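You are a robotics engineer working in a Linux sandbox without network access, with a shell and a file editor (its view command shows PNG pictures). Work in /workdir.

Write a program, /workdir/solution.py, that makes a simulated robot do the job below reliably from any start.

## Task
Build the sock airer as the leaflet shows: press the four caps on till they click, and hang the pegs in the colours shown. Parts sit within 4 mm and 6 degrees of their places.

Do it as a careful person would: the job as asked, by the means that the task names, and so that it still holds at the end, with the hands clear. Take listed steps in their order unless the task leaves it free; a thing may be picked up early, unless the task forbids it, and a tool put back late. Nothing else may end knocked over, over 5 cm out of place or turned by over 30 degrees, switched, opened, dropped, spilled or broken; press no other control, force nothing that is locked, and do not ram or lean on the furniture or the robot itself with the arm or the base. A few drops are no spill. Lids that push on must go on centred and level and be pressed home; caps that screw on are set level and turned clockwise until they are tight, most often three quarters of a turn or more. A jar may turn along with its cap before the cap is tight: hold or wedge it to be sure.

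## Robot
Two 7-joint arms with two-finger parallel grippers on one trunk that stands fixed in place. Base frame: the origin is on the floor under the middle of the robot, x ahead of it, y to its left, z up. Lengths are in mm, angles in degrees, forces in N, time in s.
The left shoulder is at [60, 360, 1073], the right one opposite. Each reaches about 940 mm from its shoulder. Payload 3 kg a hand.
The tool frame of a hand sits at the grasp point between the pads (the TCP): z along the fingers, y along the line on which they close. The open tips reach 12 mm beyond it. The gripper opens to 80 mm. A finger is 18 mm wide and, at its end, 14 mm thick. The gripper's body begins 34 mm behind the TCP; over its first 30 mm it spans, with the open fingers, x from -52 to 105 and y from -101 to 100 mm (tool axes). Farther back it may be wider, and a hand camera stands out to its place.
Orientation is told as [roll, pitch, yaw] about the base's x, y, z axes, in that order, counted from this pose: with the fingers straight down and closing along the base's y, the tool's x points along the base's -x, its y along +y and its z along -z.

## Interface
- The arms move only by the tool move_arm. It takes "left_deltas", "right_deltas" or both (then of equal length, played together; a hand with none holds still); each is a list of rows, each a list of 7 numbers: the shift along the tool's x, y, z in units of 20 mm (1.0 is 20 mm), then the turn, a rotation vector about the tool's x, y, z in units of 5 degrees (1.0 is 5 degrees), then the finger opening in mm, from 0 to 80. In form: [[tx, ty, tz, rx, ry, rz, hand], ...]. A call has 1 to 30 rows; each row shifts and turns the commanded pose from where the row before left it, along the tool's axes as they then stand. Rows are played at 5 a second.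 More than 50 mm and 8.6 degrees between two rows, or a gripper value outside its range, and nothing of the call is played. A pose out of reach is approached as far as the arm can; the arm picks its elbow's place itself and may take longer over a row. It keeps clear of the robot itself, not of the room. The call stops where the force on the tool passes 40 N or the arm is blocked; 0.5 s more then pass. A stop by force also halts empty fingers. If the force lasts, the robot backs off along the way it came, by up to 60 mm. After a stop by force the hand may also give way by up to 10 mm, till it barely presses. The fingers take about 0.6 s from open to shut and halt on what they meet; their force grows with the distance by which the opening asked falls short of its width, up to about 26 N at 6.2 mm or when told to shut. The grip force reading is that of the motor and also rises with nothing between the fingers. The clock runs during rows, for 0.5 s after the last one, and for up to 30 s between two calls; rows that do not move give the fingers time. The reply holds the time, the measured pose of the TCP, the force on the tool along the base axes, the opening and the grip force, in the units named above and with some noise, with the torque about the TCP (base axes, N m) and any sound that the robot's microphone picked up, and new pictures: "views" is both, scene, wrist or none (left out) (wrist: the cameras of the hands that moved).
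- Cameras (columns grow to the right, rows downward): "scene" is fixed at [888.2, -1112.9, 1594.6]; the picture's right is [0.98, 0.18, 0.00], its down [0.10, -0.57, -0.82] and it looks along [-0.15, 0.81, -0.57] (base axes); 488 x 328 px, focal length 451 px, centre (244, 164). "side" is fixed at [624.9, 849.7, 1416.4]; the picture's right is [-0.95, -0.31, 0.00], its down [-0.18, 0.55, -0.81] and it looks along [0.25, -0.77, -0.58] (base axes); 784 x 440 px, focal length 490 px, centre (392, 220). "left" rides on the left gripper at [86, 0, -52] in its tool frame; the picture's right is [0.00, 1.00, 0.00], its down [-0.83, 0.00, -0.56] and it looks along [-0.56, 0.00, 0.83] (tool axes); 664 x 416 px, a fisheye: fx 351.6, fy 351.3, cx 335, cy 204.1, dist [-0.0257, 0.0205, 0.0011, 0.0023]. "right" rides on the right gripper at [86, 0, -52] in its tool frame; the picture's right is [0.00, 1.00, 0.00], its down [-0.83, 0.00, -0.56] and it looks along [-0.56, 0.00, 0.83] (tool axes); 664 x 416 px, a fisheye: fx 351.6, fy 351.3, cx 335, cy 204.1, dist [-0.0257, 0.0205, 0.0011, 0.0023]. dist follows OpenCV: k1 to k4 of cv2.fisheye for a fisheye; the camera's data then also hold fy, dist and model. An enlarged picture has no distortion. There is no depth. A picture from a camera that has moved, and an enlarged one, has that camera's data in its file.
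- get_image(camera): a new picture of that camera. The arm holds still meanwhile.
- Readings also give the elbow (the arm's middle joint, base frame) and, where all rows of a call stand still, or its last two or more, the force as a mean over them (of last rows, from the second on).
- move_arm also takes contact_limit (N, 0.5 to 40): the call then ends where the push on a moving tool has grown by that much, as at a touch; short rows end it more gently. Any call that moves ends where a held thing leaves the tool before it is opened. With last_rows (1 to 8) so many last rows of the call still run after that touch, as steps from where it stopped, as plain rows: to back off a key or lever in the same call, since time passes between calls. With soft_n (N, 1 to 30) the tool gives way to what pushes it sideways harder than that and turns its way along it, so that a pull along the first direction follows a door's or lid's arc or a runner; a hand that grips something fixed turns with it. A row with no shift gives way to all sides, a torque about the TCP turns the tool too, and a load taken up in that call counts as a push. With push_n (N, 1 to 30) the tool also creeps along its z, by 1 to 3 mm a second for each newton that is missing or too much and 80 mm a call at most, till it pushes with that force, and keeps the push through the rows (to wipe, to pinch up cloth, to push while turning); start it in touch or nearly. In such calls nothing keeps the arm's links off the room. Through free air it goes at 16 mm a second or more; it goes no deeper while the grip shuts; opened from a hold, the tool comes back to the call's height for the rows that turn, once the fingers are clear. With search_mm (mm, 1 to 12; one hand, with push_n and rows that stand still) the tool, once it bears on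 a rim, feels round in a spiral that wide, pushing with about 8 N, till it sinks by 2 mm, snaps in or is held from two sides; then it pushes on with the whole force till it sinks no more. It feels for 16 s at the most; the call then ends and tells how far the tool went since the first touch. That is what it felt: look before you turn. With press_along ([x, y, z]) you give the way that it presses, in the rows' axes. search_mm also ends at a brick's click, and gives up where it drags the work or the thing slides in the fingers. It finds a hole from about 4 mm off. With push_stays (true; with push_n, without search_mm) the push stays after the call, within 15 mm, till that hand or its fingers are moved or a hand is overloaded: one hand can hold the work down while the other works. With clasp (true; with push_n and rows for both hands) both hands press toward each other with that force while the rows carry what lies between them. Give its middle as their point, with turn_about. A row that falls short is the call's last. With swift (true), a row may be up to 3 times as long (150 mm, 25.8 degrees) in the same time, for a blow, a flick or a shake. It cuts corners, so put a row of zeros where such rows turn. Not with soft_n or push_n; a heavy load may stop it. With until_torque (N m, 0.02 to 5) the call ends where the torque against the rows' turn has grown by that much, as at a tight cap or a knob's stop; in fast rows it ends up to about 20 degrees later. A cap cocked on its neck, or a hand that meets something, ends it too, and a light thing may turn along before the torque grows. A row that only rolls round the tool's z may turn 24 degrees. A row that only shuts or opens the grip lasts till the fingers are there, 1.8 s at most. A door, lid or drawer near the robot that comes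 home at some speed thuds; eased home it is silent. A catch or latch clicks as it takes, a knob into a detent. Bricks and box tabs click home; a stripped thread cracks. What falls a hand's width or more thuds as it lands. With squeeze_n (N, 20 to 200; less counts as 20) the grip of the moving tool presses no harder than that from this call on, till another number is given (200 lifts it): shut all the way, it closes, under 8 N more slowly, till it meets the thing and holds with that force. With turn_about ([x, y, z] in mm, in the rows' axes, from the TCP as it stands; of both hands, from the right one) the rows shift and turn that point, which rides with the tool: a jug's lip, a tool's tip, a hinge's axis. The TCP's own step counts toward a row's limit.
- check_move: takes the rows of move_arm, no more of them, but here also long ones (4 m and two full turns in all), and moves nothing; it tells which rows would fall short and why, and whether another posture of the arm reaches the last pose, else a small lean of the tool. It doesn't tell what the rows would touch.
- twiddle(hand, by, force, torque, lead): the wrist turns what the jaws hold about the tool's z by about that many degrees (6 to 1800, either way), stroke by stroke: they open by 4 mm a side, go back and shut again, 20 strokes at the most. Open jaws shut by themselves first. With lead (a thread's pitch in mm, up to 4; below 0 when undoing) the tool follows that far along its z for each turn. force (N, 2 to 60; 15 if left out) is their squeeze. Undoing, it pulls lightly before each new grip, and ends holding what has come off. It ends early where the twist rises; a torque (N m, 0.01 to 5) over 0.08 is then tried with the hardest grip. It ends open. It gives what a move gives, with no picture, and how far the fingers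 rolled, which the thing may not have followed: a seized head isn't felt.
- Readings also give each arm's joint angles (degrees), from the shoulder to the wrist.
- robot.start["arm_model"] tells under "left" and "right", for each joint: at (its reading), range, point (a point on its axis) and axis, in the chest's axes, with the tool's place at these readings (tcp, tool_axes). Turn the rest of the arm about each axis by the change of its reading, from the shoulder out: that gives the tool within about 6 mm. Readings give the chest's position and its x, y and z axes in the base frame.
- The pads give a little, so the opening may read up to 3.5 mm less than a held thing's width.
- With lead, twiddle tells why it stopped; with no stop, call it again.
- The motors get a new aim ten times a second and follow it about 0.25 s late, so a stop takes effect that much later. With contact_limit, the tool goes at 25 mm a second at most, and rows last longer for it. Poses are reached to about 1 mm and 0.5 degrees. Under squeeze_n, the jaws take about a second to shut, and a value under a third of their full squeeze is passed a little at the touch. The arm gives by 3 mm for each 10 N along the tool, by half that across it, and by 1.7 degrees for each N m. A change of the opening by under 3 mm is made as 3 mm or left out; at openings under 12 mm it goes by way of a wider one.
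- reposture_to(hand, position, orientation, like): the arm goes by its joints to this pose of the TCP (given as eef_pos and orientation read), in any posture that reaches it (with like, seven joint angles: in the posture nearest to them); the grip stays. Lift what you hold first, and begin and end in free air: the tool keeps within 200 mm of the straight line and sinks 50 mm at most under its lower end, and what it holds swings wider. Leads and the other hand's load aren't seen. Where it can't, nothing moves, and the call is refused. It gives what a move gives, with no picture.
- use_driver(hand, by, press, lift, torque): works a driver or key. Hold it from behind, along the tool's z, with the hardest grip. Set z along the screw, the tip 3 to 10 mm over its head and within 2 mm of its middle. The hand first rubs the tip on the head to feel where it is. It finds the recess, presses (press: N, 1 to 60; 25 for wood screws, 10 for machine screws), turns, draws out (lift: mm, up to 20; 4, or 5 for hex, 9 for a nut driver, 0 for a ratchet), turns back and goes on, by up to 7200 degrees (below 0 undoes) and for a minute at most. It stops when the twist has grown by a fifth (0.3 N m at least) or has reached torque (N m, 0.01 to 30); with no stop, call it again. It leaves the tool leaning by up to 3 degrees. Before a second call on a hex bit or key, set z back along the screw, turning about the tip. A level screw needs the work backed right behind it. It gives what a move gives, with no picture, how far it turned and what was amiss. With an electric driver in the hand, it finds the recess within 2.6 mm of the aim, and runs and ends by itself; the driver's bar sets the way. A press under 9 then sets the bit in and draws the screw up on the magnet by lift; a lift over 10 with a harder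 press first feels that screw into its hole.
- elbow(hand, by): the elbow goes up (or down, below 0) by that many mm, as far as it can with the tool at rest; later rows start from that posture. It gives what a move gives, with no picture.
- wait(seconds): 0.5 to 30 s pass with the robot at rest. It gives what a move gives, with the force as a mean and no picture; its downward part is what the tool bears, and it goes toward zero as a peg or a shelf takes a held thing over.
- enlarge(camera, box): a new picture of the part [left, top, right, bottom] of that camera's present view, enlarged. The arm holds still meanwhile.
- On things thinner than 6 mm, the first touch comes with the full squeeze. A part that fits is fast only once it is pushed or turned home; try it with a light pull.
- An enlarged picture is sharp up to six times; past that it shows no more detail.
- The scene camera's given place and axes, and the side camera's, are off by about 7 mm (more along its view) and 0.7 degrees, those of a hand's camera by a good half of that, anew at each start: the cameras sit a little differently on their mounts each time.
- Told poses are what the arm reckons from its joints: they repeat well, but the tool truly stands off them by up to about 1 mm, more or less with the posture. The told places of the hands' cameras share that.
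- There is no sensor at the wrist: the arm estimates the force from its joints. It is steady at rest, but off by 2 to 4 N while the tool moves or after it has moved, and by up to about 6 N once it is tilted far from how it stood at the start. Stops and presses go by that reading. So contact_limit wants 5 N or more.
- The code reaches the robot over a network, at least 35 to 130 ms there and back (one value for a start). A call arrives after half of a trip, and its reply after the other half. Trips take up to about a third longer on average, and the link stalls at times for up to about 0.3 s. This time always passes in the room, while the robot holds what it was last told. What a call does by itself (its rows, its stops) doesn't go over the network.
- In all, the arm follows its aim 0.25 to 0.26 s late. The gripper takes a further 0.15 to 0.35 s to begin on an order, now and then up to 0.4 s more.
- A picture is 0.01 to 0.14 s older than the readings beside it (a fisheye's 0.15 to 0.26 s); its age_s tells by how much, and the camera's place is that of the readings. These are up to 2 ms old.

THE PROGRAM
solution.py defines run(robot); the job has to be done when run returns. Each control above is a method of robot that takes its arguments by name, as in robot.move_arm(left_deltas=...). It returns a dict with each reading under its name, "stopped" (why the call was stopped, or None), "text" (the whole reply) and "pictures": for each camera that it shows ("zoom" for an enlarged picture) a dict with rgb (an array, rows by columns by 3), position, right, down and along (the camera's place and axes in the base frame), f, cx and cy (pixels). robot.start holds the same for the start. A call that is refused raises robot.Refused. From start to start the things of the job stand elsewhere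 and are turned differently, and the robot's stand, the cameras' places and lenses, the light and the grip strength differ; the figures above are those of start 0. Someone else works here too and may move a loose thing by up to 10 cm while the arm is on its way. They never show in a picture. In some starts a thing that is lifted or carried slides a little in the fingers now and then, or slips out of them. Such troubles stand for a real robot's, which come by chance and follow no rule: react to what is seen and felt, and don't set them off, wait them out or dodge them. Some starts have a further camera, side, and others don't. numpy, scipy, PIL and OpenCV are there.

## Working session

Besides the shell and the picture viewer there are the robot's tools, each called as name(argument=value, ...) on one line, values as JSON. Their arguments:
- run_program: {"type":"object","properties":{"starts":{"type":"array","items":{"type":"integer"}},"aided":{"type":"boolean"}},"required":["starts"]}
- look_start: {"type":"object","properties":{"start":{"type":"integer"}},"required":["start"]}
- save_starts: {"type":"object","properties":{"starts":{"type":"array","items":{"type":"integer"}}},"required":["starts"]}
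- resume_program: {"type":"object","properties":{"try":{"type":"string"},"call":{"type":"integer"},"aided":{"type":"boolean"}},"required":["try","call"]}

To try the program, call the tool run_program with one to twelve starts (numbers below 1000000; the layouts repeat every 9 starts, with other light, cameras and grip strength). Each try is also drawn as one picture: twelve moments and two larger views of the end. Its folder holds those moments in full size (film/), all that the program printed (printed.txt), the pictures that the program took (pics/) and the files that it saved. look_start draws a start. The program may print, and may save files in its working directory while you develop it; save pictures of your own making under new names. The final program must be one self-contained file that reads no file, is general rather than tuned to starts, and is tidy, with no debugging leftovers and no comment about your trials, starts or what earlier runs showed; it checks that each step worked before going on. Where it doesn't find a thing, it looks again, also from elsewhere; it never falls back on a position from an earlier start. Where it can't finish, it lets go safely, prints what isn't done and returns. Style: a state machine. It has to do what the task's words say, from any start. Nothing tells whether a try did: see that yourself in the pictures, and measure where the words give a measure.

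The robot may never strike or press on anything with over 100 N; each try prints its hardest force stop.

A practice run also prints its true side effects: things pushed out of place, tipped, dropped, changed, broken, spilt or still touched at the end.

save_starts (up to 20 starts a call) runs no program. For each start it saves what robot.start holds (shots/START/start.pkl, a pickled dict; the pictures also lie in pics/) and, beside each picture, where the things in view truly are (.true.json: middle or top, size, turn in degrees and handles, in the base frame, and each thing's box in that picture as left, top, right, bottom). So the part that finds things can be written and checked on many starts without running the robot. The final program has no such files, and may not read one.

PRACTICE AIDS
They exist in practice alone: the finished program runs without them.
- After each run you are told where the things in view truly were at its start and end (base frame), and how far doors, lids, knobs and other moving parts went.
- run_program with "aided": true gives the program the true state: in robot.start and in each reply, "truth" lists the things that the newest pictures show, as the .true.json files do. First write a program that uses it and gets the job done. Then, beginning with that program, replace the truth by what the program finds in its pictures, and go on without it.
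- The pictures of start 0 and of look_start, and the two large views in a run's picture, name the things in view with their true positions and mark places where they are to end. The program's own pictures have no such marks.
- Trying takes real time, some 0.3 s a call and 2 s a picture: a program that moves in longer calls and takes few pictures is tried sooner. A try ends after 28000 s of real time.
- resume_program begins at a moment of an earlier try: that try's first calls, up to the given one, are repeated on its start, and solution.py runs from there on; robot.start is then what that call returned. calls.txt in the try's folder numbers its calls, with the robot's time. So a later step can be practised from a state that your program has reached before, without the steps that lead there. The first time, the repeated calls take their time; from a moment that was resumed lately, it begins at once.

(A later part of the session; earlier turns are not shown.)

```bash
cd /workdir; cat src/f_finding.py src/g_scene.py
```

```text
# --------------------------------------------------------------------------
# Finding the parts on the table
# --------------------------------------------------------------------------

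CELL = 2.5
MAP_CORNER = np.array([470.0, -720.0])
MAP_SIZE = (264, 576)
MAP_CELLS = MAP_CORNER + CELL * np.moveaxis(np.indices(MAP_SIZE), 0, -1)
FLAT = (10, 10, 0.01, 0.01, 0.01, 6)       # the freedom of a part that lies on the table
UPRIGHT = (10, 10, 0.01, 0.01, 0.01, 0.01)


def cells_of(points):
    """The map's row and column under each point."""
    cells = np.rint((np.asarray(points)[..., :2] - MAP_CORNER) / CELL).astype(int)
    return tuple(np.moveaxis(np.clip(cells, 0, np.subtract(MAP_SIZE, 1)), -1, 0))


def shown(view, blockers):
    """The pixels of a view in which neither the hand nor one of these boxes stands."""
    columns, rows = np.meshgrid(*[np.arange(2, n, 4) for n in view.size])
    ends = view.eye + 2000 * view.rays(np.c_[columns.ravel(), rows.ravel()])
    hidden = Boxes(view.hand + list(blockers)).hide(view.eye, ends, 1.5).reshape(rows.shape)
    return cv2.resize(1.0 - hidden.astype(np.float32), tuple(view.size.tolist()))


class TableMap:
    """The table as seen from straight above, put together from several views."""

    def __init__(self, views, blockers=()):
        self.views, self.blockers = views, list(blockers)
        self.images = [np.dstack([view.tone_image(0.7), shown(view, blockers)]) for view in views]
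        self.levels = {}

    def level(self, z):
        """For each view, the tones on this level and how much its word counts there."""
        if z not in self.levels:
            points = np.dstack([MAP_CELLS, np.full(MAP_SIZE, z)])
            self.levels[z] = []
            for view, image in zip(self.views, self.images):
                pixels = view.pixels(points)
                values = view.sample(pixels, image)
                steepness = (view.eye[2] - z) / np.sum((points - view.eye) ** 2, axis=-1) * 400
                weight = (values[..., 3] > 0.9) * view.frames(pixels, 1) * steepness ** 3
                self.levels[z].append((values[..., :3], weight.astype(np.float32)))
        return self.levels[z]

    def weight(self, z=TABLE):
        return sum(weight for _, weight in self.level(z))

    def colour(self, name, z):
        return sum(likeness(tone, name) * weight for tone, weight in self.level(z)) / (self.weight(z) + 1e-9)

    def guesses(self, kind, colour, resting, count):
        """The poses at which the part's footprint best covers its colour."""
        corners = place(resting, SHAPES[kind].corners)
        standing = kind == "peg" and resting[2, 2] > 0.9
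        level = TABLE + (corners[:, 2].max() - 8 if standing else min(corners[:, 2].max() * 0.6, 10))
        picture = self.colour(colour, round(level)).astype(np.float32)
        reach = int(np.linalg.norm(corners[:, :2], axis=1).max() / CELL) + 7
        is_round = kind in ("cap", "peg") and abs(resting[2, 2]) > 0.9
        yaws = [0] if is_round else np.arange(-90, 90, min(30, 180 / round(reach / 1.4)))
        scores = []
        for yaw in yaws:
            hull = cv2.convexHull(np.rint(16 * (corners @ turn(UP, yaw).T / CELL + reach)[:, 1::-1]).astype(np.int32))
            inside = cv2.fillConvexPoly(np.zeros((2 * reach + 1,) * 2, np.uint8), hull, 1, shift=4)
            away, depth = (cv2.distanceTransform(mask, cv2.DIST_L2, 3) for mask in (1 - inside, inside))
            core, fringe = depth > 1.2, (away > 1.5) & (away < 4.5)
            scores.append(cv2.filter2D(picture, -1, core / core.sum() - fringe / fringe.sum(), borderType=0))
        best, which = np.max(scores, axis=0), np.argmax(scores, axis=0)
        peaks = np.argwhere((best == cv2.dilate(best, np.ones((9, 9), np.uint8))) & (best > 0.2))
        peaks = sorted(map(tuple, peaks), key=lambda cell: -best[cell])[:count]
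        ends = (0,) if is_round or kind in ("base", "rail", "bar") else (0, 180)
        return [flat_pose(*MAP_CELLS[cell], TABLE, yaws[which[cell]] + end) @ resting for cell in peaks for end in ends]

    def sight_weights(self, part):
        """How well each view shows the part."""
        level = self.level(round(part.centre[2] / 20) * 20)
        return np.array([weight[cells_of(part.skin)].mean() for _, weight in level])

    def examine(self, part, reach=7.0):
        """Fits the part in the views that show it well, and marks how sure it is, from 0 to 1."""
        weights = np.sqrt(self.sight_weights(part))
        chosen = [k for k in np.argsort(-weights)[:2] if weights[k] >= 0.4 * weights.max()]
        fits = [refit(part, self.views[k], reach, self.blockers) for k in chosen]
        marks = [(fit.support + coverage(self.views[k], visible_shape(part), fit.pose, part.colour, self.blockers)) / 2
                 for k, fit in zip(chosen, fits)]
        part.pose = fits[int(np.argmax(marks * weights[chosen]))].pose
        return np.average(marks, weights=weights[chosen] + 1e-9)

    def find(self, kind, colour, count, resting):
        """Parts of this kind with their marks; false ones may be among them."""
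        parts = [Part(kind, colour, guess) for guess in self.guesses(kind, colour, resting, count + 3)]
        return [(part, self.examine(part)) for part in parts]

    def ground(self):
        """How far each cell is from the table's edge or the leaflet, and boxes round the leaflet."""
        seen = self.weight() > 1e-3
        bare = opened(seen & (self.colour("table", TABLE) > 0.3), 9)
        if not bare.any():
            raise Trouble("the table is not in view")
        _, labels = cv2.connectedComponents(opened(bare | ~seen, 5))
        bare &= labels == np.bincount(labels[bare > 0]).argmax()
        table = cv2.fillConvexPoly(np.zeros(MAP_SIZE, np.uint8), cv2.convexHull(cv2.findNonZero(bare)), 1)
        light = sum(tone[..., 2] * weight for tone, weight in self.level(TABLE)) > 0
        _, labels = cv2.connectedComponents(opened(table & seen & ~bare, 17))
        walls = []
        for label in np.flatnonzero(np.bincount(labels[light], minlength=1)[1:] * CELL ** 2 > 12000) + 1:
            cells = MAP_CELLS[labels == label]
            for y in np.arange(cells[:, 1].min(), cells[:, 1].max(), 50):
                xs = cells[np.abs(cells[:, 1] - y - 25) <= 25, 0]
                walls.append(box((xs.min(), xs.max() + 100), (y, y + 50), (TABLE, TABLE + LEAFLET_HEIGHT)))
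        to_walls = Boxes(walls).distance(np.dstack([MAP_CELLS, np.full(MAP_SIZE, TABLE + 50)]))
        return np.clip(to_walls, 0, CELL * cv2.distanceTransform(table, cv2.DIST_L2, 5)), walls


def opened(mask, size):
    return cv2.morphologyEx(mask.astype(np.uint8), cv2.MORPH_OPEN, np.ones((size, size), np.uint8))


def commonest_tone(view):
    """The tone that most of the table has in this view."""
    points = grid(np.arange(600, 960, 8), np.arange(-550, 550, 8), (TABLE,))
    pixels = view.pixels(points)
    found = tones(view.sample(pixels[view.frames(pixels) & ~Boxes(view.hand).hide(view.eye, points, 2)]))
    tone = np.median(found, axis=0)
    for _ in range(3):
        tone = np.median(found[np.linalg.norm(found[:, :2] - tone[:2], axis=1) < 0.15], axis=0)
    return tone


def visible_shape(part):
    return PEG_ABOVE_BLOCK if part.kind == "peg" and part.upright else part.shape


def refit(part, view, reach, blockers=()):
    """Fits a part that rests on the table or stands in the peg block."""
    slack = UPRIGHT if part.kind in ("cap", "peg") and abs(part.pose[2, 2]) > 0.9 else FLAT
    return fit_shape([(view, visible_shape(part))], part.colour, part.pose, slack, reach, blockers=blockers)


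def overlap(a, b):
    """The larger share of either part that lies in the other."""
    return max(np.mean(Boxes(p.boxes).distance(q.skin) < 3) for p, q in ((a, b), (b, a)))


def block_round(pegs):
    """The peg block, as a box round the pegs that stand in it."""
    centre, size, yaw = cv2.minAreaRect(np.array([peg.pose[:2, 3] for peg in pegs], np.float32))
    half = np.r_[np.array(size) / 2 + BLOCK_MARGIN, BLOCK_HEIGHT / 2]
    return [(flat_pose(*centre, TABLE + BLOCK_HEIGHT / 2, yaw), half)]


# --------------------------------------------------------------------------
# Reading the leaflet
# --------------------------------------------------------------------------

def plan_windows(view):
    """Windows round the teal patches on paper, the largest first: one is the plan from above."""
    tone = view.tone_image()
    paper = likeness(tone, "white") > 0.3
    _, _, stats, _ = cv2.connectedComponentsWithStats(opened(likeness(tone, "teal") > 0.5, 3))
    windows = []
    for left, top, width, height, area in sorted(stats[1:], key=lambda row: -row[4]):
        middle, half = np.array([left + width / 2, top + height / 2]), 0.85 * max(width, height) + 8
        low, high = np.maximum(middle - half, 0).astype(int), np.minimum(middle + half, view.size).astype(int)
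        if area > 80 and paper[low[1]:high[1], low[0]:high[0]].mean() > 0.3:
            windows.append((*low, *high))
    return windows[:3]


def read_plan(view):
    """Each bar's peg colours from left to right, if this view shows the plan; else None."""
    tone = view.tone_image(1.5)
    inked = opened(tone[..., 2] < np.percentile(tone[..., 2], 85) - 0.35, 7)
    _, labels = cv2.connectedComponents(inked)
    label = labels[view.size[1] // 2, view.size[0] // 2]
    if not label:
        return None
    pixels = np.argwhere(labels == label)[::5, ::-1].astype(np.float32)
    rays = view.rays(pixels)
    up_and_left = np.c_[np.arcsin(rays[:, 2]), np.arctan2(rays[:, 1], rays[:, 0])]
    signs = grid((1, -1), (1, -1))
    corners = pixels[np.argmax(up_and_left / up_and_left.std(0) @ signs.T, axis=0)]
    onto = cv2.getPerspectiveTransform((signs * (TRAY_HALF - 3)).astype(np.float32), corners)

    def colour_at(x, y):
        spots = cv2.perspectiveTransform(ring(4, 0, (x, y), 8)[None, :, :2], onto)[0]
        found = np.median(view.sample(spots, tone), axis=0)
        return max(COLOURS, key=lambda name: likeness(found, name))

    rows = {row: [colour_at(x, y) for y in PEG_HOLES] for row, x in ROWS.items()}
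    has_caps = all(colour_at(x, y) == "teal" for x, y in signs * (SOCKET_X, SOCKET_Y))
    return rows if has_caps and set(rows["far"] + rows["near"]) <= set(PEG_COLOURS) else None


# --------------------------------------------------------------------------
# What is known about the table, and the leaflet's steps
# --------------------------------------------------------------------------

SURE, SURER = 0.5, 0.62     # the least mark of a part that rests as usual, and of one that has fallen over


@dataclass(eq=False)
class Job:
    """One part to be fitted."""
    name: str
    kind: str
    colour: str
    seat: np.ndarray     # where the part belongs, in the base's frame
    on: tuple = ()       # the jobs whose parts carry this one
    part: Part = None    # the part, once it is on
    done: bool = False


def leaflet_jobs(peg_colours):
    """The leaflet's steps in order; peg_colours gives each bar's colours from left to right."""
    level = TRAY_FLOOR + LEG_SHOULDER
    legs = {(row, side): Job(f"{row} {side} leg", "leg", "white", pose_of((x, y, TRAY_FLOOR)))
            for side, y in SIDES.items() for row, x in ROWS.items()}
    rails = {side: Job(f"{side} rail", "rail", "grey", pose_of((0, y, level + SLAT / 2)),
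                       (legs["far", side], legs["near", side])) for side, y in SIDES.items()}
    bars = {row: Job(f"{row} bar", "bar", "wood", flat_pose(x, 0, level + 1.5 * SLAT, 90),
                     (rails["left"], rails["right"])) for row, x in ROWS.items()}
    caps = [Job(f"{row} {side} cap", "cap", "teal", pose_of((x, SIDES[side], level + 2 * SLAT)), (bars[row],))
            for row, x in ROWS.items() for side in ("left", "right")]
    pegs = [Job(f"{colour} peg {k + 1} of the {row} bar", "peg", colour,
                pose_of((x, y, level + 2 * SLAT - PEG_NECK)), (bars[row],))
            for row, x in ROWS.items() for k, (y, colour) in enumerate(zip(PEG_HOLES, peg_colours[row]))]
    return [*legs.values(), *rails.values(), *bars.values(), *caps, *pegs]


class Scene:
    def __init__(self):
        self.base = None
        self.loose, self.jobs = [], []
        self.block, self.backdrop = [], []
        self.ground = np.zeros(MAP_SIZE)      # how far each cell is from the table's edge or the leaflet

    @property
    def fitted(self):
        return [job.part for job in self.jobs if job.part]

    @property
    def airer(self):
        return [self.base] + self.fitted if self.base else []

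    def boxes(self, *without):
        """All that stands on the table."""
        parts = [part for part in self.airer + self.loose if part not in without]
        return self.block + self.backdrop + [item for part in parts for item in part.boxes]

    def parts_for(self, job):
        return [part for part in self.loose if (part.kind, part.colour) == (job.kind, job.colour)]

    def move_base(self, pose):
        change = pose @ inverse(self.base.pose)
        for part in self.airer:
            part.pose = change @ part.pose

    def goal(self, job, base=None):
        """Where the job's part has to go: as its supports stand, or on a base at that pose."""
        pose = (self.base.pose if base is None else base) @ job.seat
        if base is not None or not job.on or not all(support.part for support in job.on):
            return pose
        if len(job.on) == 1:
            bar = job.on[0].part.pose
            level = flat_pose(*bar[:2, 3], self.goal(job.on[0])[2, 3], heading(bar[:3, 0]))
            return level @ inverse(job.on[0].seat) @ job.seat
        pins = np.array([self.pin(job, support.part) for support in job.on])
        return flat_pose(*pins.mean(0)[:2], pose[2, 3], heading(pins[0] - pins[1]))

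    def pin(self, job, part):
        """Where the pin for a slat stands on this leg, or in this rail."""
        if part.kind == "leg":
            return place(part.pose, (LEG_LENGTH - 15) * UP)
        holes = place(part.pose, grid((SOCKET_X, -SOCKET_X), (0,), (SLAT / 2,)))
        return min(holes, key=lambda hole: np.linalg.norm(hole - place(self.base.pose, job.seat[:3, 3])))

    def find_base(self, views):
        table = TableMap(views, [item for part in self.fitted for item in part.boxes])
        found = table.find("base", "teal", 0, np.eye(4))
        if self.base:
            again = Part("base", "teal", self.base.pose)
            found.append((again, table.examine(again)))
        base, mark = max(found, key=lambda item: item[1], default=(None, 0))
        if mark < 0.4:
            raise Trouble("the base is not to be seen")
        yaw, before = heading(base.pose[:3, 0]), heading(self.base.pose[:3, 0]) if self.fitted else 0
        base.pose = flat_pose(*base.pose[:3, 3], before + wrapped(yaw - before, 180))
        self.base = self.base or base
        self.move_base(base.pose)

    def take_stock(self, views):
        """Finds the base and the loose parts anew; gives the kinds of those that are missing."""
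        self.find_base(views)
        blockers = [item for part in self.airer for item in part.boxes]
        table = TableMap(views, blockers)
        wanted = Counter((job.kind, job.colour) for job in self.jobs if not job.part)
        self.loose = []
        for usual in (True, False):
            found = [item for (kind, colour), count in wanted.items() if count
                     for resting in (RESTING[kind][:1] if usual else RESTING[kind][1:])
                     for item in table.find(kind, colour, count, resting)]
            for part, mark in sorted(found, key=lambda item: -item[1]):
                apart_from_all = all(overlap(part, other) < 0.3 for other in self.loose + self.airer)
                off_block = usual or Boxes(self.block).distance(part.centre) > 10
                if mark > (SURE if usual else SURER) and wanted[part.kind, part.colour] and apart_from_all and off_block:
                    wanted[part.kind, part.colour] -= 1
                    self.loose.append(part)
            self.locate_block()
        self.backdrop = []
        self.ground, self.backdrop = TableMap(views, [(pose, half + 3) for pose, half in self.boxes()]).ground()
        for part in [part for part in self.loose if self.ground[cells_of(part.centre)] == 0]:
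            wanted[part.kind, part.colour] += 1
            self.loose.remove(part)
        return list(wanted.elements())

    def locate_block(self):
        pegs = [part for part in self.loose if part.kind == "peg" and part.upright]
        feet = np.array([peg.pose[:3, 3] for peg in pegs])
        if pegs and Boxes(self.block).distance(feet).max() > 0:
            self.block = block_round(pegs)
```

```bash
cd /workdir; cat src/h_planning.py
```

```text
# --------------------------------------------------------------------------
# Choosing grasps, ways and viewpoints
# --------------------------------------------------------------------------

TIP_GAP = 1.8        # between the finger tips and what a part rests on
BACKED_OFF = pose_of(-45 * UP)      # the hand comes and goes along its fingers
LIFT = {"leg": 35.0, "rail": 30.0, "bar": 30.0, "cap": 30.0, "peg": 42.0}
SINK = {"leg": SOCKET_TOP - TRAY_FLOOR, "rail": LEG_LENGTH - LEG_SHOULDER, "bar": LEG_LENGTH - LEG_SHOULDER - SLAT,
        "cap": LEG_LENGTH - LEG_SHOULDER - 2 * SLAT, "peg": PEG_NECK}
HOVER = 16.0         # a part is lined up this far above the mouth of its seat
HOOK_GAP = 8.0       # between the fingers and the rim that they are to draw
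AIRER_BULK = [box((-90, 90), (-145, 145), (0, 225))]
UNFIT = -1e3


def tip_reach(lean):
    """How high the TCP must be above a surface when the fingers lean by that much."""
    return TIP * abs(np.cos(np.radians(lean))) + FINGER_HALF * abs(np.sin(np.radians(lean))) + TIP_GAP


@dataclass
class Grasp:
    pose: np.ndarray     # the tool in the part's frame
    cost: float


def leaning(lean, camera_high=True):
    """Tool axes that come down from the +x side, closing along y."""
    return hand_axes(0, lean) if camera_high else hand_axes(180, -lean)


def slat_grasps(*far_offsets):
    near_middle = itertools.product((-30, -15, 0, 10, 20, 30, 40), (-25, 0, 25))
    return [Grasp(pose_of((offset, 0, tip_reach(lean) - SLAT / 2), hand_axes(0, lean)),
                  0.008 * lean ** 2 + 0.1 * abs(offset) + 2.0 * (lean < 0))
            for lean, offset in [*near_middle, *itertools.product((-15, 0, 20), far_offsets)]]


def leg_grasps():
    return [Grasp(pose_of((tip_reach(90 - lean) - 8, 0, height), leaning(lean, camera_high)),
                  0.04 * abs(height - 85) + 0.03 * abs(lean - 65) + camera_high)
            for lean in (50, 55, 65, 75, 90, 100, 110, 120) for height in (60, 75, 85, 100)
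            for camera_high in (False, True)]


def knob_grasps(bottom, top):
    """Grasps on a cap or a peg's head, which may stand, lie or be upside down."""
    grasps = []
    for lean, camera_high in itertools.product((0, 10, 20, 30, 40, 50, 60, 90, 120, 135, 180), (True, False)):
        out = tip_reach(90 - lean) - 10 if 45 <= lean <= 135 else 0
        height = bottom + tip_reach(lean) if lean < 90 else top - tip_reach(lean) if lean > 90 else (bottom + top) / 2
        steep = min(lean, 180 - lean)
        if camera_high or steep:
            grasps.append(Grasp(pose_of((out, 0, height), leaning(lean, camera_high)),
                                0.002 * steep ** 2 + 2.0 * (not camera_high)))
    return grasps


GRASPS = {"leg": leg_grasps(), "rail": slat_grasps(-55, 55), "bar": slat_grasps(-100, -60, 60, 100),
          "cap": knob_grasps(1.2, CAP_HEIGHT), "peg": knob_grasps(PEG_NECK, PEG_LENGTH)}


def twists(kind, pose):
    """The turns of a part about its own z that change nothing, and leave a way in from its +x side."""
    if kind in ("rail", "bar"):
        angles = (0, 180)
    elif abs(pose[2, 2]) < 0.7:
        angles = (0,)
    else:
        angles = range(0, 360, 90 if kind == "leg" else 15)
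    return [pose_of(axes=turn(UP, angle)) for angle in angles]


def spread(tools, points):
    return points @ tools[..., :3, :3].swapaxes(-1, -2) + tools[..., None, :3, 3]


def ball_room(centres, radii, obstacles):
    """The least gap between any of the balls and the obstacles or the table."""
    return (np.minimum(obstacles.distance(centres), centres[..., 2] - TABLE) - radii).min(-1)


def hand_balls(opening, held=None):
    """The hand and what it holds, with some air round the palm."""
    items = [finger_balls(opening), PALM_BALLS + (0, 0, 0, 3)]
    return np.vstack(items if held is None else items + [balls(held, 0)])


def hand_room(tools, opening, obstacles, held=None):
    bulk = hand_balls(opening, held)
    return ball_room(spread(tools, bulk[:, :3]), bulk[:, 3], obstacles)


def arm_room(arm, joints, obstacles):
    return ball_room(arm.kinematics.arm_balls(joints), arm.kinematics.link_balls[:, 3] + 5, obstacles)


def rate(arm, tools, opening, obstacles, rise, roomy=0.0):
    """Marks for working at these tool poses (UNFIT where the arm cannot), and the postures there.

    The hand has to get there from above, both straight down and along its fingers.
    """
    tools = np.asarray(tools)
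    marks, postures = np.full(len(tools), UNFIT), np.zeros((len(tools), 7))
    wrists = spread(tools, np.array([[0, 0, -210.0]]))[:, 0]
    keep = np.flatnonzero((np.linalg.norm(wrists - arm.kinematics.shoulder, axis=1) < 790) & (tools[:, 2, 2] < 0.05))
    keep = keep[hand_room(tools[keep], opening, obstacles) > roomy - 0.5]
    back, room = tools @ BACKED_OFF, np.full(len(tools), np.inf)
    stages = [raised(tools, 6), (raised(tools, 6) + back) / 2, back]
    for stage in stages + [raised(poses, by) for by in (30, 65, 100, 135, 170) for poses in (tools, back)]:
        room[keep] = np.minimum(room[keep], hand_room(stage[keep], opening, obstacles))
        keep = keep[room[keep] > 0.3]
    if len(keep):
        joints, margins = arm.kinematics.solve(tools[keep])
        for stage in (raised(tools, rise), back):
            margins = np.minimum(margins, arm.kinematics.solve(stage[keep], joints, 12)[1])
        room = np.minimum(room[keep], arm_room(arm, joints, obstacles))
        quality = 4 * np.sqrt(np.clip(margins, 0, 16)) + 6 * np.sqrt(np.clip(room, 0, 7))
        marks[keep], postures[keep] = np.where((margins > 0) & (room > 0.3), quality, UNFIT), joints
    return marks, postures


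def seconds_between(a, b):
    """Roughly how long the arm needs between postures, in seconds."""
    return (np.abs(a - b) / (40, 40, 60, 40, 70, 50, 45)).max(-1)


@dataclass
class Holds:
    """The ways of one arm to hold a part at one pose, by grasp and twist."""
    twists: list
    marks: np.ndarray
    postures: np.ndarray
    openings: np.ndarray

    def best(self):
        return self.marks.max(1)


def holds_at(arm, kind, pose, grasps, obstacles, rise):
    turns = twists(kind, pose)
    tools = pose @ np.array(turns) @ np.array([grasp.pose for grasp in grasps])[:, None]
    width = SHAPES[kind].width
    marks, postures = rate(arm, tools.reshape(-1, 4, 4), width + 12, obstacles, rise)
    openings = np.full(len(marks), width + 12)
    if marks.max() < 27:
        tight, tight_postures = rate(arm, tools.reshape(-1, 4, 4), width + 5, obstacles, rise)
        better = tight - 5 > marks
        marks[better], postures[better], openings[better] = tight[better] - 5, tight_postures[better], width + 5
    size = tools.shape[:2]
    return Holds(turns, marks.reshape(size), postures.reshape(*size, 7), openings.reshape(size))


@dataclass
class Transfer:
    """A part's way from where it lies to its seat (with a job) or to a spot on the table."""
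    mark: float
    arm: Arm
    part: Part
    grasp: np.ndarray
    first_twist: np.ndarray
    last_twist: np.ndarray
    first_opening: float
    last_opening: float
    job: Job = None
    spot: np.ndarray = None
    origin: np.ndarray = None

    @property
    def pick(self):
        return self.part.pose @ self.first_twist @ self.grasp


def best_transfer(arm, part, grasps, first, last, costs):
    """The best grasp that suits both ends, or None."""
    marks = first.marks[:, :, None] + last.marks[:, None, :] - np.asarray(costs)[:, None, None]
    marks -= seconds_between(first.postures[:, :, None], last.postures[:, None, :])
    marks -= 0.5 * seconds_between(first.postures, arm.joints)[:, :, None]
    g, a, b = np.unravel_index(np.argmax(marks), marks.shape)
    if marks[g, a, b] < UNFIT / 2:
        return None
    return Transfer(marks[g, a, b], arm, part, grasps[g].pose, first.twists[a], last.twists[b],
                    first.openings[g, a], last.openings[g, b])


def suits_seat(kind, grasp):
    """A slat has to be held near its middle, and a leg so that the camera sees its socket."""
    if kind == "leg":
        return 0 < place(inverse(grasp.pose), -25 * UP)[0] < 80
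    return abs(grasp.pose[0, 3]) < 30


def seat_costs(kind, grasps):
    return [grasp.cost if suits_seat(kind, grasp) else 1e4 for grasp in grasps]


def top(transfers):
    return max(filter(None, transfers), key=lambda transfer: transfer.mark, default=None)


class Planner:
    def __init__(self, scene, arms):
        self.scene, self.arms = scene, arms

    def picks(self, arm, part, more=()):
        obstacles = Boxes(self.scene.boxes(part) + list(more))
        return holds_at(arm, part.kind, part.pose, GRASPS[part.kind], obstacles, LIFT[part.kind])

    def seats(self, arm, job, base=None):
        obstacles = Boxes(self.scene.boxes() if base is None else [])
        return holds_at(arm, job.kind, self.scene.goal(job, base), GRASPS[job.kind], obstacles,
                        SINK[job.kind] + HOVER)

    def direct(self, job, parts):
        """The best way to bring one of these parts straight to the job's seat."""
        grasps, found = GRASPS[job.kind], []
        for arm in self.arms:
            last = self.seats(arm, job)
            if last.best().max() > UNFIT:
                found += [best_transfer(arm, part, grasps, self.picks(arm, part), last, seat_costs(job.kind, grasps))
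                          for part in parts]
        transfer = top(found)
        if transfer:
            transfer.job = job
        return transfer

    def spots(self, part, resting, obstacles, near):
        """Free places on the table for a part, the roomy and near ones first."""
        yaws = (0,) if part.kind in ("cap", "peg") and abs(resting[2, 2]) > 0.9 else range(0, 360, 30)
        yaws = [yaw for yaw in yaws if yaw < 180 or part.kind not in ("rail", "bar")]
        places = grid(np.arange(630, 880, 35), np.arange(-595, 600, 35), yaws)
        poses = np.array([flat_pose(x, y, TABLE, yaw) @ resting for x, y, yaw in places])
        skins = spread(poses, part.shape.skin[:: 1 + len(part.shape.skin) // 40])
        room = np.minimum(self.scene.ground[cells_of(skins)].min(1), obstacles.distance(skins).min(1))
        costs = np.linalg.norm(places[:, :2] - near[:2], axis=1) / 80 - np.minimum(room, 45) / 6
        order = [k for k in np.argsort(costs) if room[k] > 14]
        return poses[order], costs[order]

    def relay(self, job, parts, keep_out=(), base=None):
        """The best way to lay one of these parts down where it can be taken on to the job's seat."""
        kind, grasps = job.kind, GRASPS[job.kind]
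        costs = np.array([grasp.cost for grasp in grasps])
        onward = {arm: self.seats(arm, job, base).best() - seat_costs(kind, grasps) for arm in self.arms}
        firsts = [(arm, part, self.picks(arm, part)) for arm in self.arms for part in parts]
        firsts.sort(key=lambda item: -(item[2].best() - costs).max())
        for arm, part, first in firsts[:3]:
            for resting in [RESTING[kind][k] for k in ((1,) if kind == "peg" else (0, 1) if kind == "cap" else (0,))]:
                obstacles = Boxes(self.scene.boxes(part) + list(keep_out))
                transfer = self.by_way_of(arm, part, first, resting, obstacles, onward)
                if transfer:
                    return transfer
        return None

    def best_at_spots(self, arm, kind, spots, marks, obstacles):
        """For each spot, the best total of the arm's better grasps, which come with these marks."""
        chosen = [g for g in np.argsort(-marks)[:8] if marks[g] > UNFIT / 2]
        if not chosen:
            return np.full(len(spots), UNFIT)
        turns = np.array(twists(kind, spots[0]))
        tools = spots[:, None, None] @ turns[:: 1 + len(turns) // 8, None] @ np.array([GRASPS[kind][g].pose for g in chosen])
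        there, _ = rate(arm, tools.reshape(-1, 4, 4), SHAPES[kind].width + 12, obstacles, LIFT[kind])
        return (there.reshape(tools.shape[:3]) + marks[chosen]).max((1, 2))

    def by_way_of(self, arm, part, first, resting, obstacles, onward):
        kind, grasps = part.kind, GRASPS[part.kind]
        costs = np.array([grasp.cost for grasp in grasps])
        marks = first.best() - costs
        if marks.max() < UNFIT / 2:
            return None
        spots, spot_costs = self.spots(part, resting, obstacles, part.centre)
        totals = np.full(len(spots), UNFIT)
        perfect = marks.max() + max(later.max() for later in onward.values()) + 60
        for start in range(0, min(len(spots), 600), 50):
            batch = slice(start, start + 50)
            totals[batch] = self.best_at_spots(arm, kind, spots[batch], marks, obstacles)
            if totals[batch].max() > UNFIT / 2:
                totals[batch] += np.max([self.best_at_spots(other, kind, spots[batch], later, obstacles)
                                         for other, later in onward.items()], axis=0)
            if totals.max() > perfect - 2 - start / 25:
                break
        if not len(spots) or totals.max() < UNFIT / 2:
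            return None
        spot = spots[np.argmax(totals - spot_costs)]
        transfer = best_transfer(arm, part, grasps, first, holds_at(arm, kind, spot, grasps, obstacles, LIFT[kind]), costs)
        if transfer:
            transfer.spot = spot
        return transfer

    def viewpoint(self, point, distance, arms, hiding, yaws=range(0, 360, 30)):
        """An arm and a pose from which its camera sees the point from about that far."""
        obstacles, choices = Boxes(self.scene.boxes()), []
        angles = grid(yaws, (-15, 0, 15, 30), (1, 1.3, 1.7))
        for arm in arms:
            aims = [arm.mount[:3, 3] + share * distance * unit(arm.mount[:3, 2] + 0.1 * X) for share in angles[:, 2]]
            tools = np.array([pose_of(point, hand_axes(yaw, lean)) @ pose_of(-aim)
                              for (yaw, lean, _), aim in zip(angles, aims)])
            marks, postures = rate(arm, tools, arm.opening, obstacles, 0, roomy=12)
            marks -= seconds_between(postures, arm.joints) + 12 * angles[:, 2] + 4 * arm.parked
            for k in np.argsort(-marks)[:12]:
                hidden = Boxes(hiding).hide(place(tools[k], arm.mount[:3, 3]), point + ring(10, 0, count=6)).mean()
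                choices.append((marks[k] - 40 * hidden, arm, tools[k]))
        mark, arm, tool = max(choices, key=lambda choice: choice[0])
        if mark < UNFIT / 2:
            raise Trouble("there is no place to look from")
        return arm, tool

    def route(self, arm, target):
        """A clear way for the hand, with what it holds, to the target."""
        kinematics, obstacles = arm.kinematics, Boxes(self.scene.boxes(arm.load))
        held = place(arm.hold, arm.load.shape.skin) if arm.load else None
        (posture, _), end_margins = kinematics.solve([target, arm.pose], [kinematics.first_guess(target[None])[0], arm.joints])
        count = int(np.clip(seconds_between(arm.joints, posture) * 8, 6, 40))
        shares = np.linspace(0, 1, count)
        postures = arm.joints + shares[:, None] * (posture - arm.joints)
        curve = kinematics.links(postures)[-1] @ kinematics.tool
        curve = np.array([between(arm.pose @ inverse(curve[0]) @ pose, target @ inverse(curve[-1]) @ pose, share)
                          for pose, share in zip(curve, shares)])

        def room(poses):
            return hand_room(np.array(poses), arm.opening, obstacles, held)

        def free_rises(pose):
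            rises = np.arange(0, 250, 10)
            rooms = room([raised(pose, rise) for rise in rises])
            free = np.minimum.accumulate(rooms) > min(rooms[0] - 0.5, 3)
            return [rise for rise, ok in zip(rises, free) if ok and rise in (0, 30, 60, 100, 160, 240)]

        end_rooms = room([arm.pose, target])
        ways = grid(free_rises(arm.pose), free_rises(target), (0, 40, 90, 160), (0, 70, 150))
        for wanted in (28, 14):
            for first, last, hump, draw_in in sorted(ways, key=lambda way: way @ (1, 1, 0.8, 2.5)):
                way, bulge = curve.copy(), 4 * shares * (1 - shares)
                way[:, 2, 3] += first + (last - first) * shares + hump * bulge
                way[:, 0, 3] -= draw_in * bulge
                from_ends = np.linalg.norm(way[:, None, :3, 3] - [arm.pose[:3, 3], target[:3, 3]], axis=2)
                if np.any(room(way) < np.minimum(wanted, (end_rooms - 1 + 0.2 * from_ends).min(1))):
                    continue
                joints, margins = kinematics.solve(way, postures, 10)
                if margins.min() > min(end_margins[1], 0) - 3 and arm_room(arm, joints[1:], obstacles).min() > 0:
                    return [*way, target]
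        raise Trouble(f"there is no clear way for the {arm.name} arm")

    def laying_aside(self, parts, keep_out, base):
        for part in parts:
            job = next(job for job in self.scene.jobs if part in self.scene.parts_for(job))
            transfer = self.relay(job, [part], keep_out, base)
            if transfer:
                return transfer
        return None

    def clearing(self, site):
        """The transfer that takes a part out of the base's way to the site, or None if the way is free."""
        half = np.r_[TRAY_HALF + 12, 20]
        sweep = [(raised(between(self.scene.base.pose, site, share), 20), half) for share in np.linspace(0, 1, 6)]
        in_the_way = [part for part in self.scene.loose if Boxes(sweep).distance(part.skin).min() < 0]
        in_the_way.sort(key=lambda part: part.kind == "bar")
        transfer = self.laying_aside(in_the_way, sweep + placed_boxes(site, AIRER_BULK), site)
        if in_the_way and not transfer:
            raise Trouble("the base's way cannot be cleared")
        return transfer

    def unwedging(self):
        """The transfer that lays aside a cap which the built airer would shut in, or None."""
        base = self.scene.base.pose
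        bulk = placed_boxes(base, AIRER_BULK)
        shut_in = [part for part in self.scene.loose if part.kind == "cap"
                   and max(self.picks(arm, part, bulk).marks.max() for arm in self.arms) < 24]
        return self.laying_aside(shut_in, bulk, base)

    def hook(self, site):
        """How to draw the base toward the site by the inside of a rim: arm, and tool in the base's frame."""
        base = self.scene.base
        way = unit(site[:3, 3] - base.pose[:3, 3]) @ base.pose[:3, :3]
        side = 90 * round(heading(way) / 90)
        reach = np.abs(direction(side)[:2]) @ TRAY_HALF - 3 - HOOK_GAP - FINGER_HALF
        hooks = np.array([flat_pose(0, 0, 0, side) @ pose_of((reach, 0, TRAY_FLOOR + tip_reach(lean) + 0.5), axes)
                          for lean in (0, 10, 20, 30) for axes in (hand_axes(0, lean), hand_axes(180, -lean))])
        choices = []
        for arm in self.arms:
            marks, postures = rate(arm, base.pose @ hooks, 80, Boxes(self.scene.boxes()), 30)
            marks += rate(arm, site @ hooks, 80, Boxes(self.scene.boxes(*self.scene.airer)), 30)[0]
            choices += zip(marks - seconds_between(postures, arm.joints), itertools.repeat(arm), hooks)
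        mark, arm, hook = max(choices, key=lambda choice: choice[0])
        return (arm, hook, direction(side)) if mark > UNFIT / 2 else None
```

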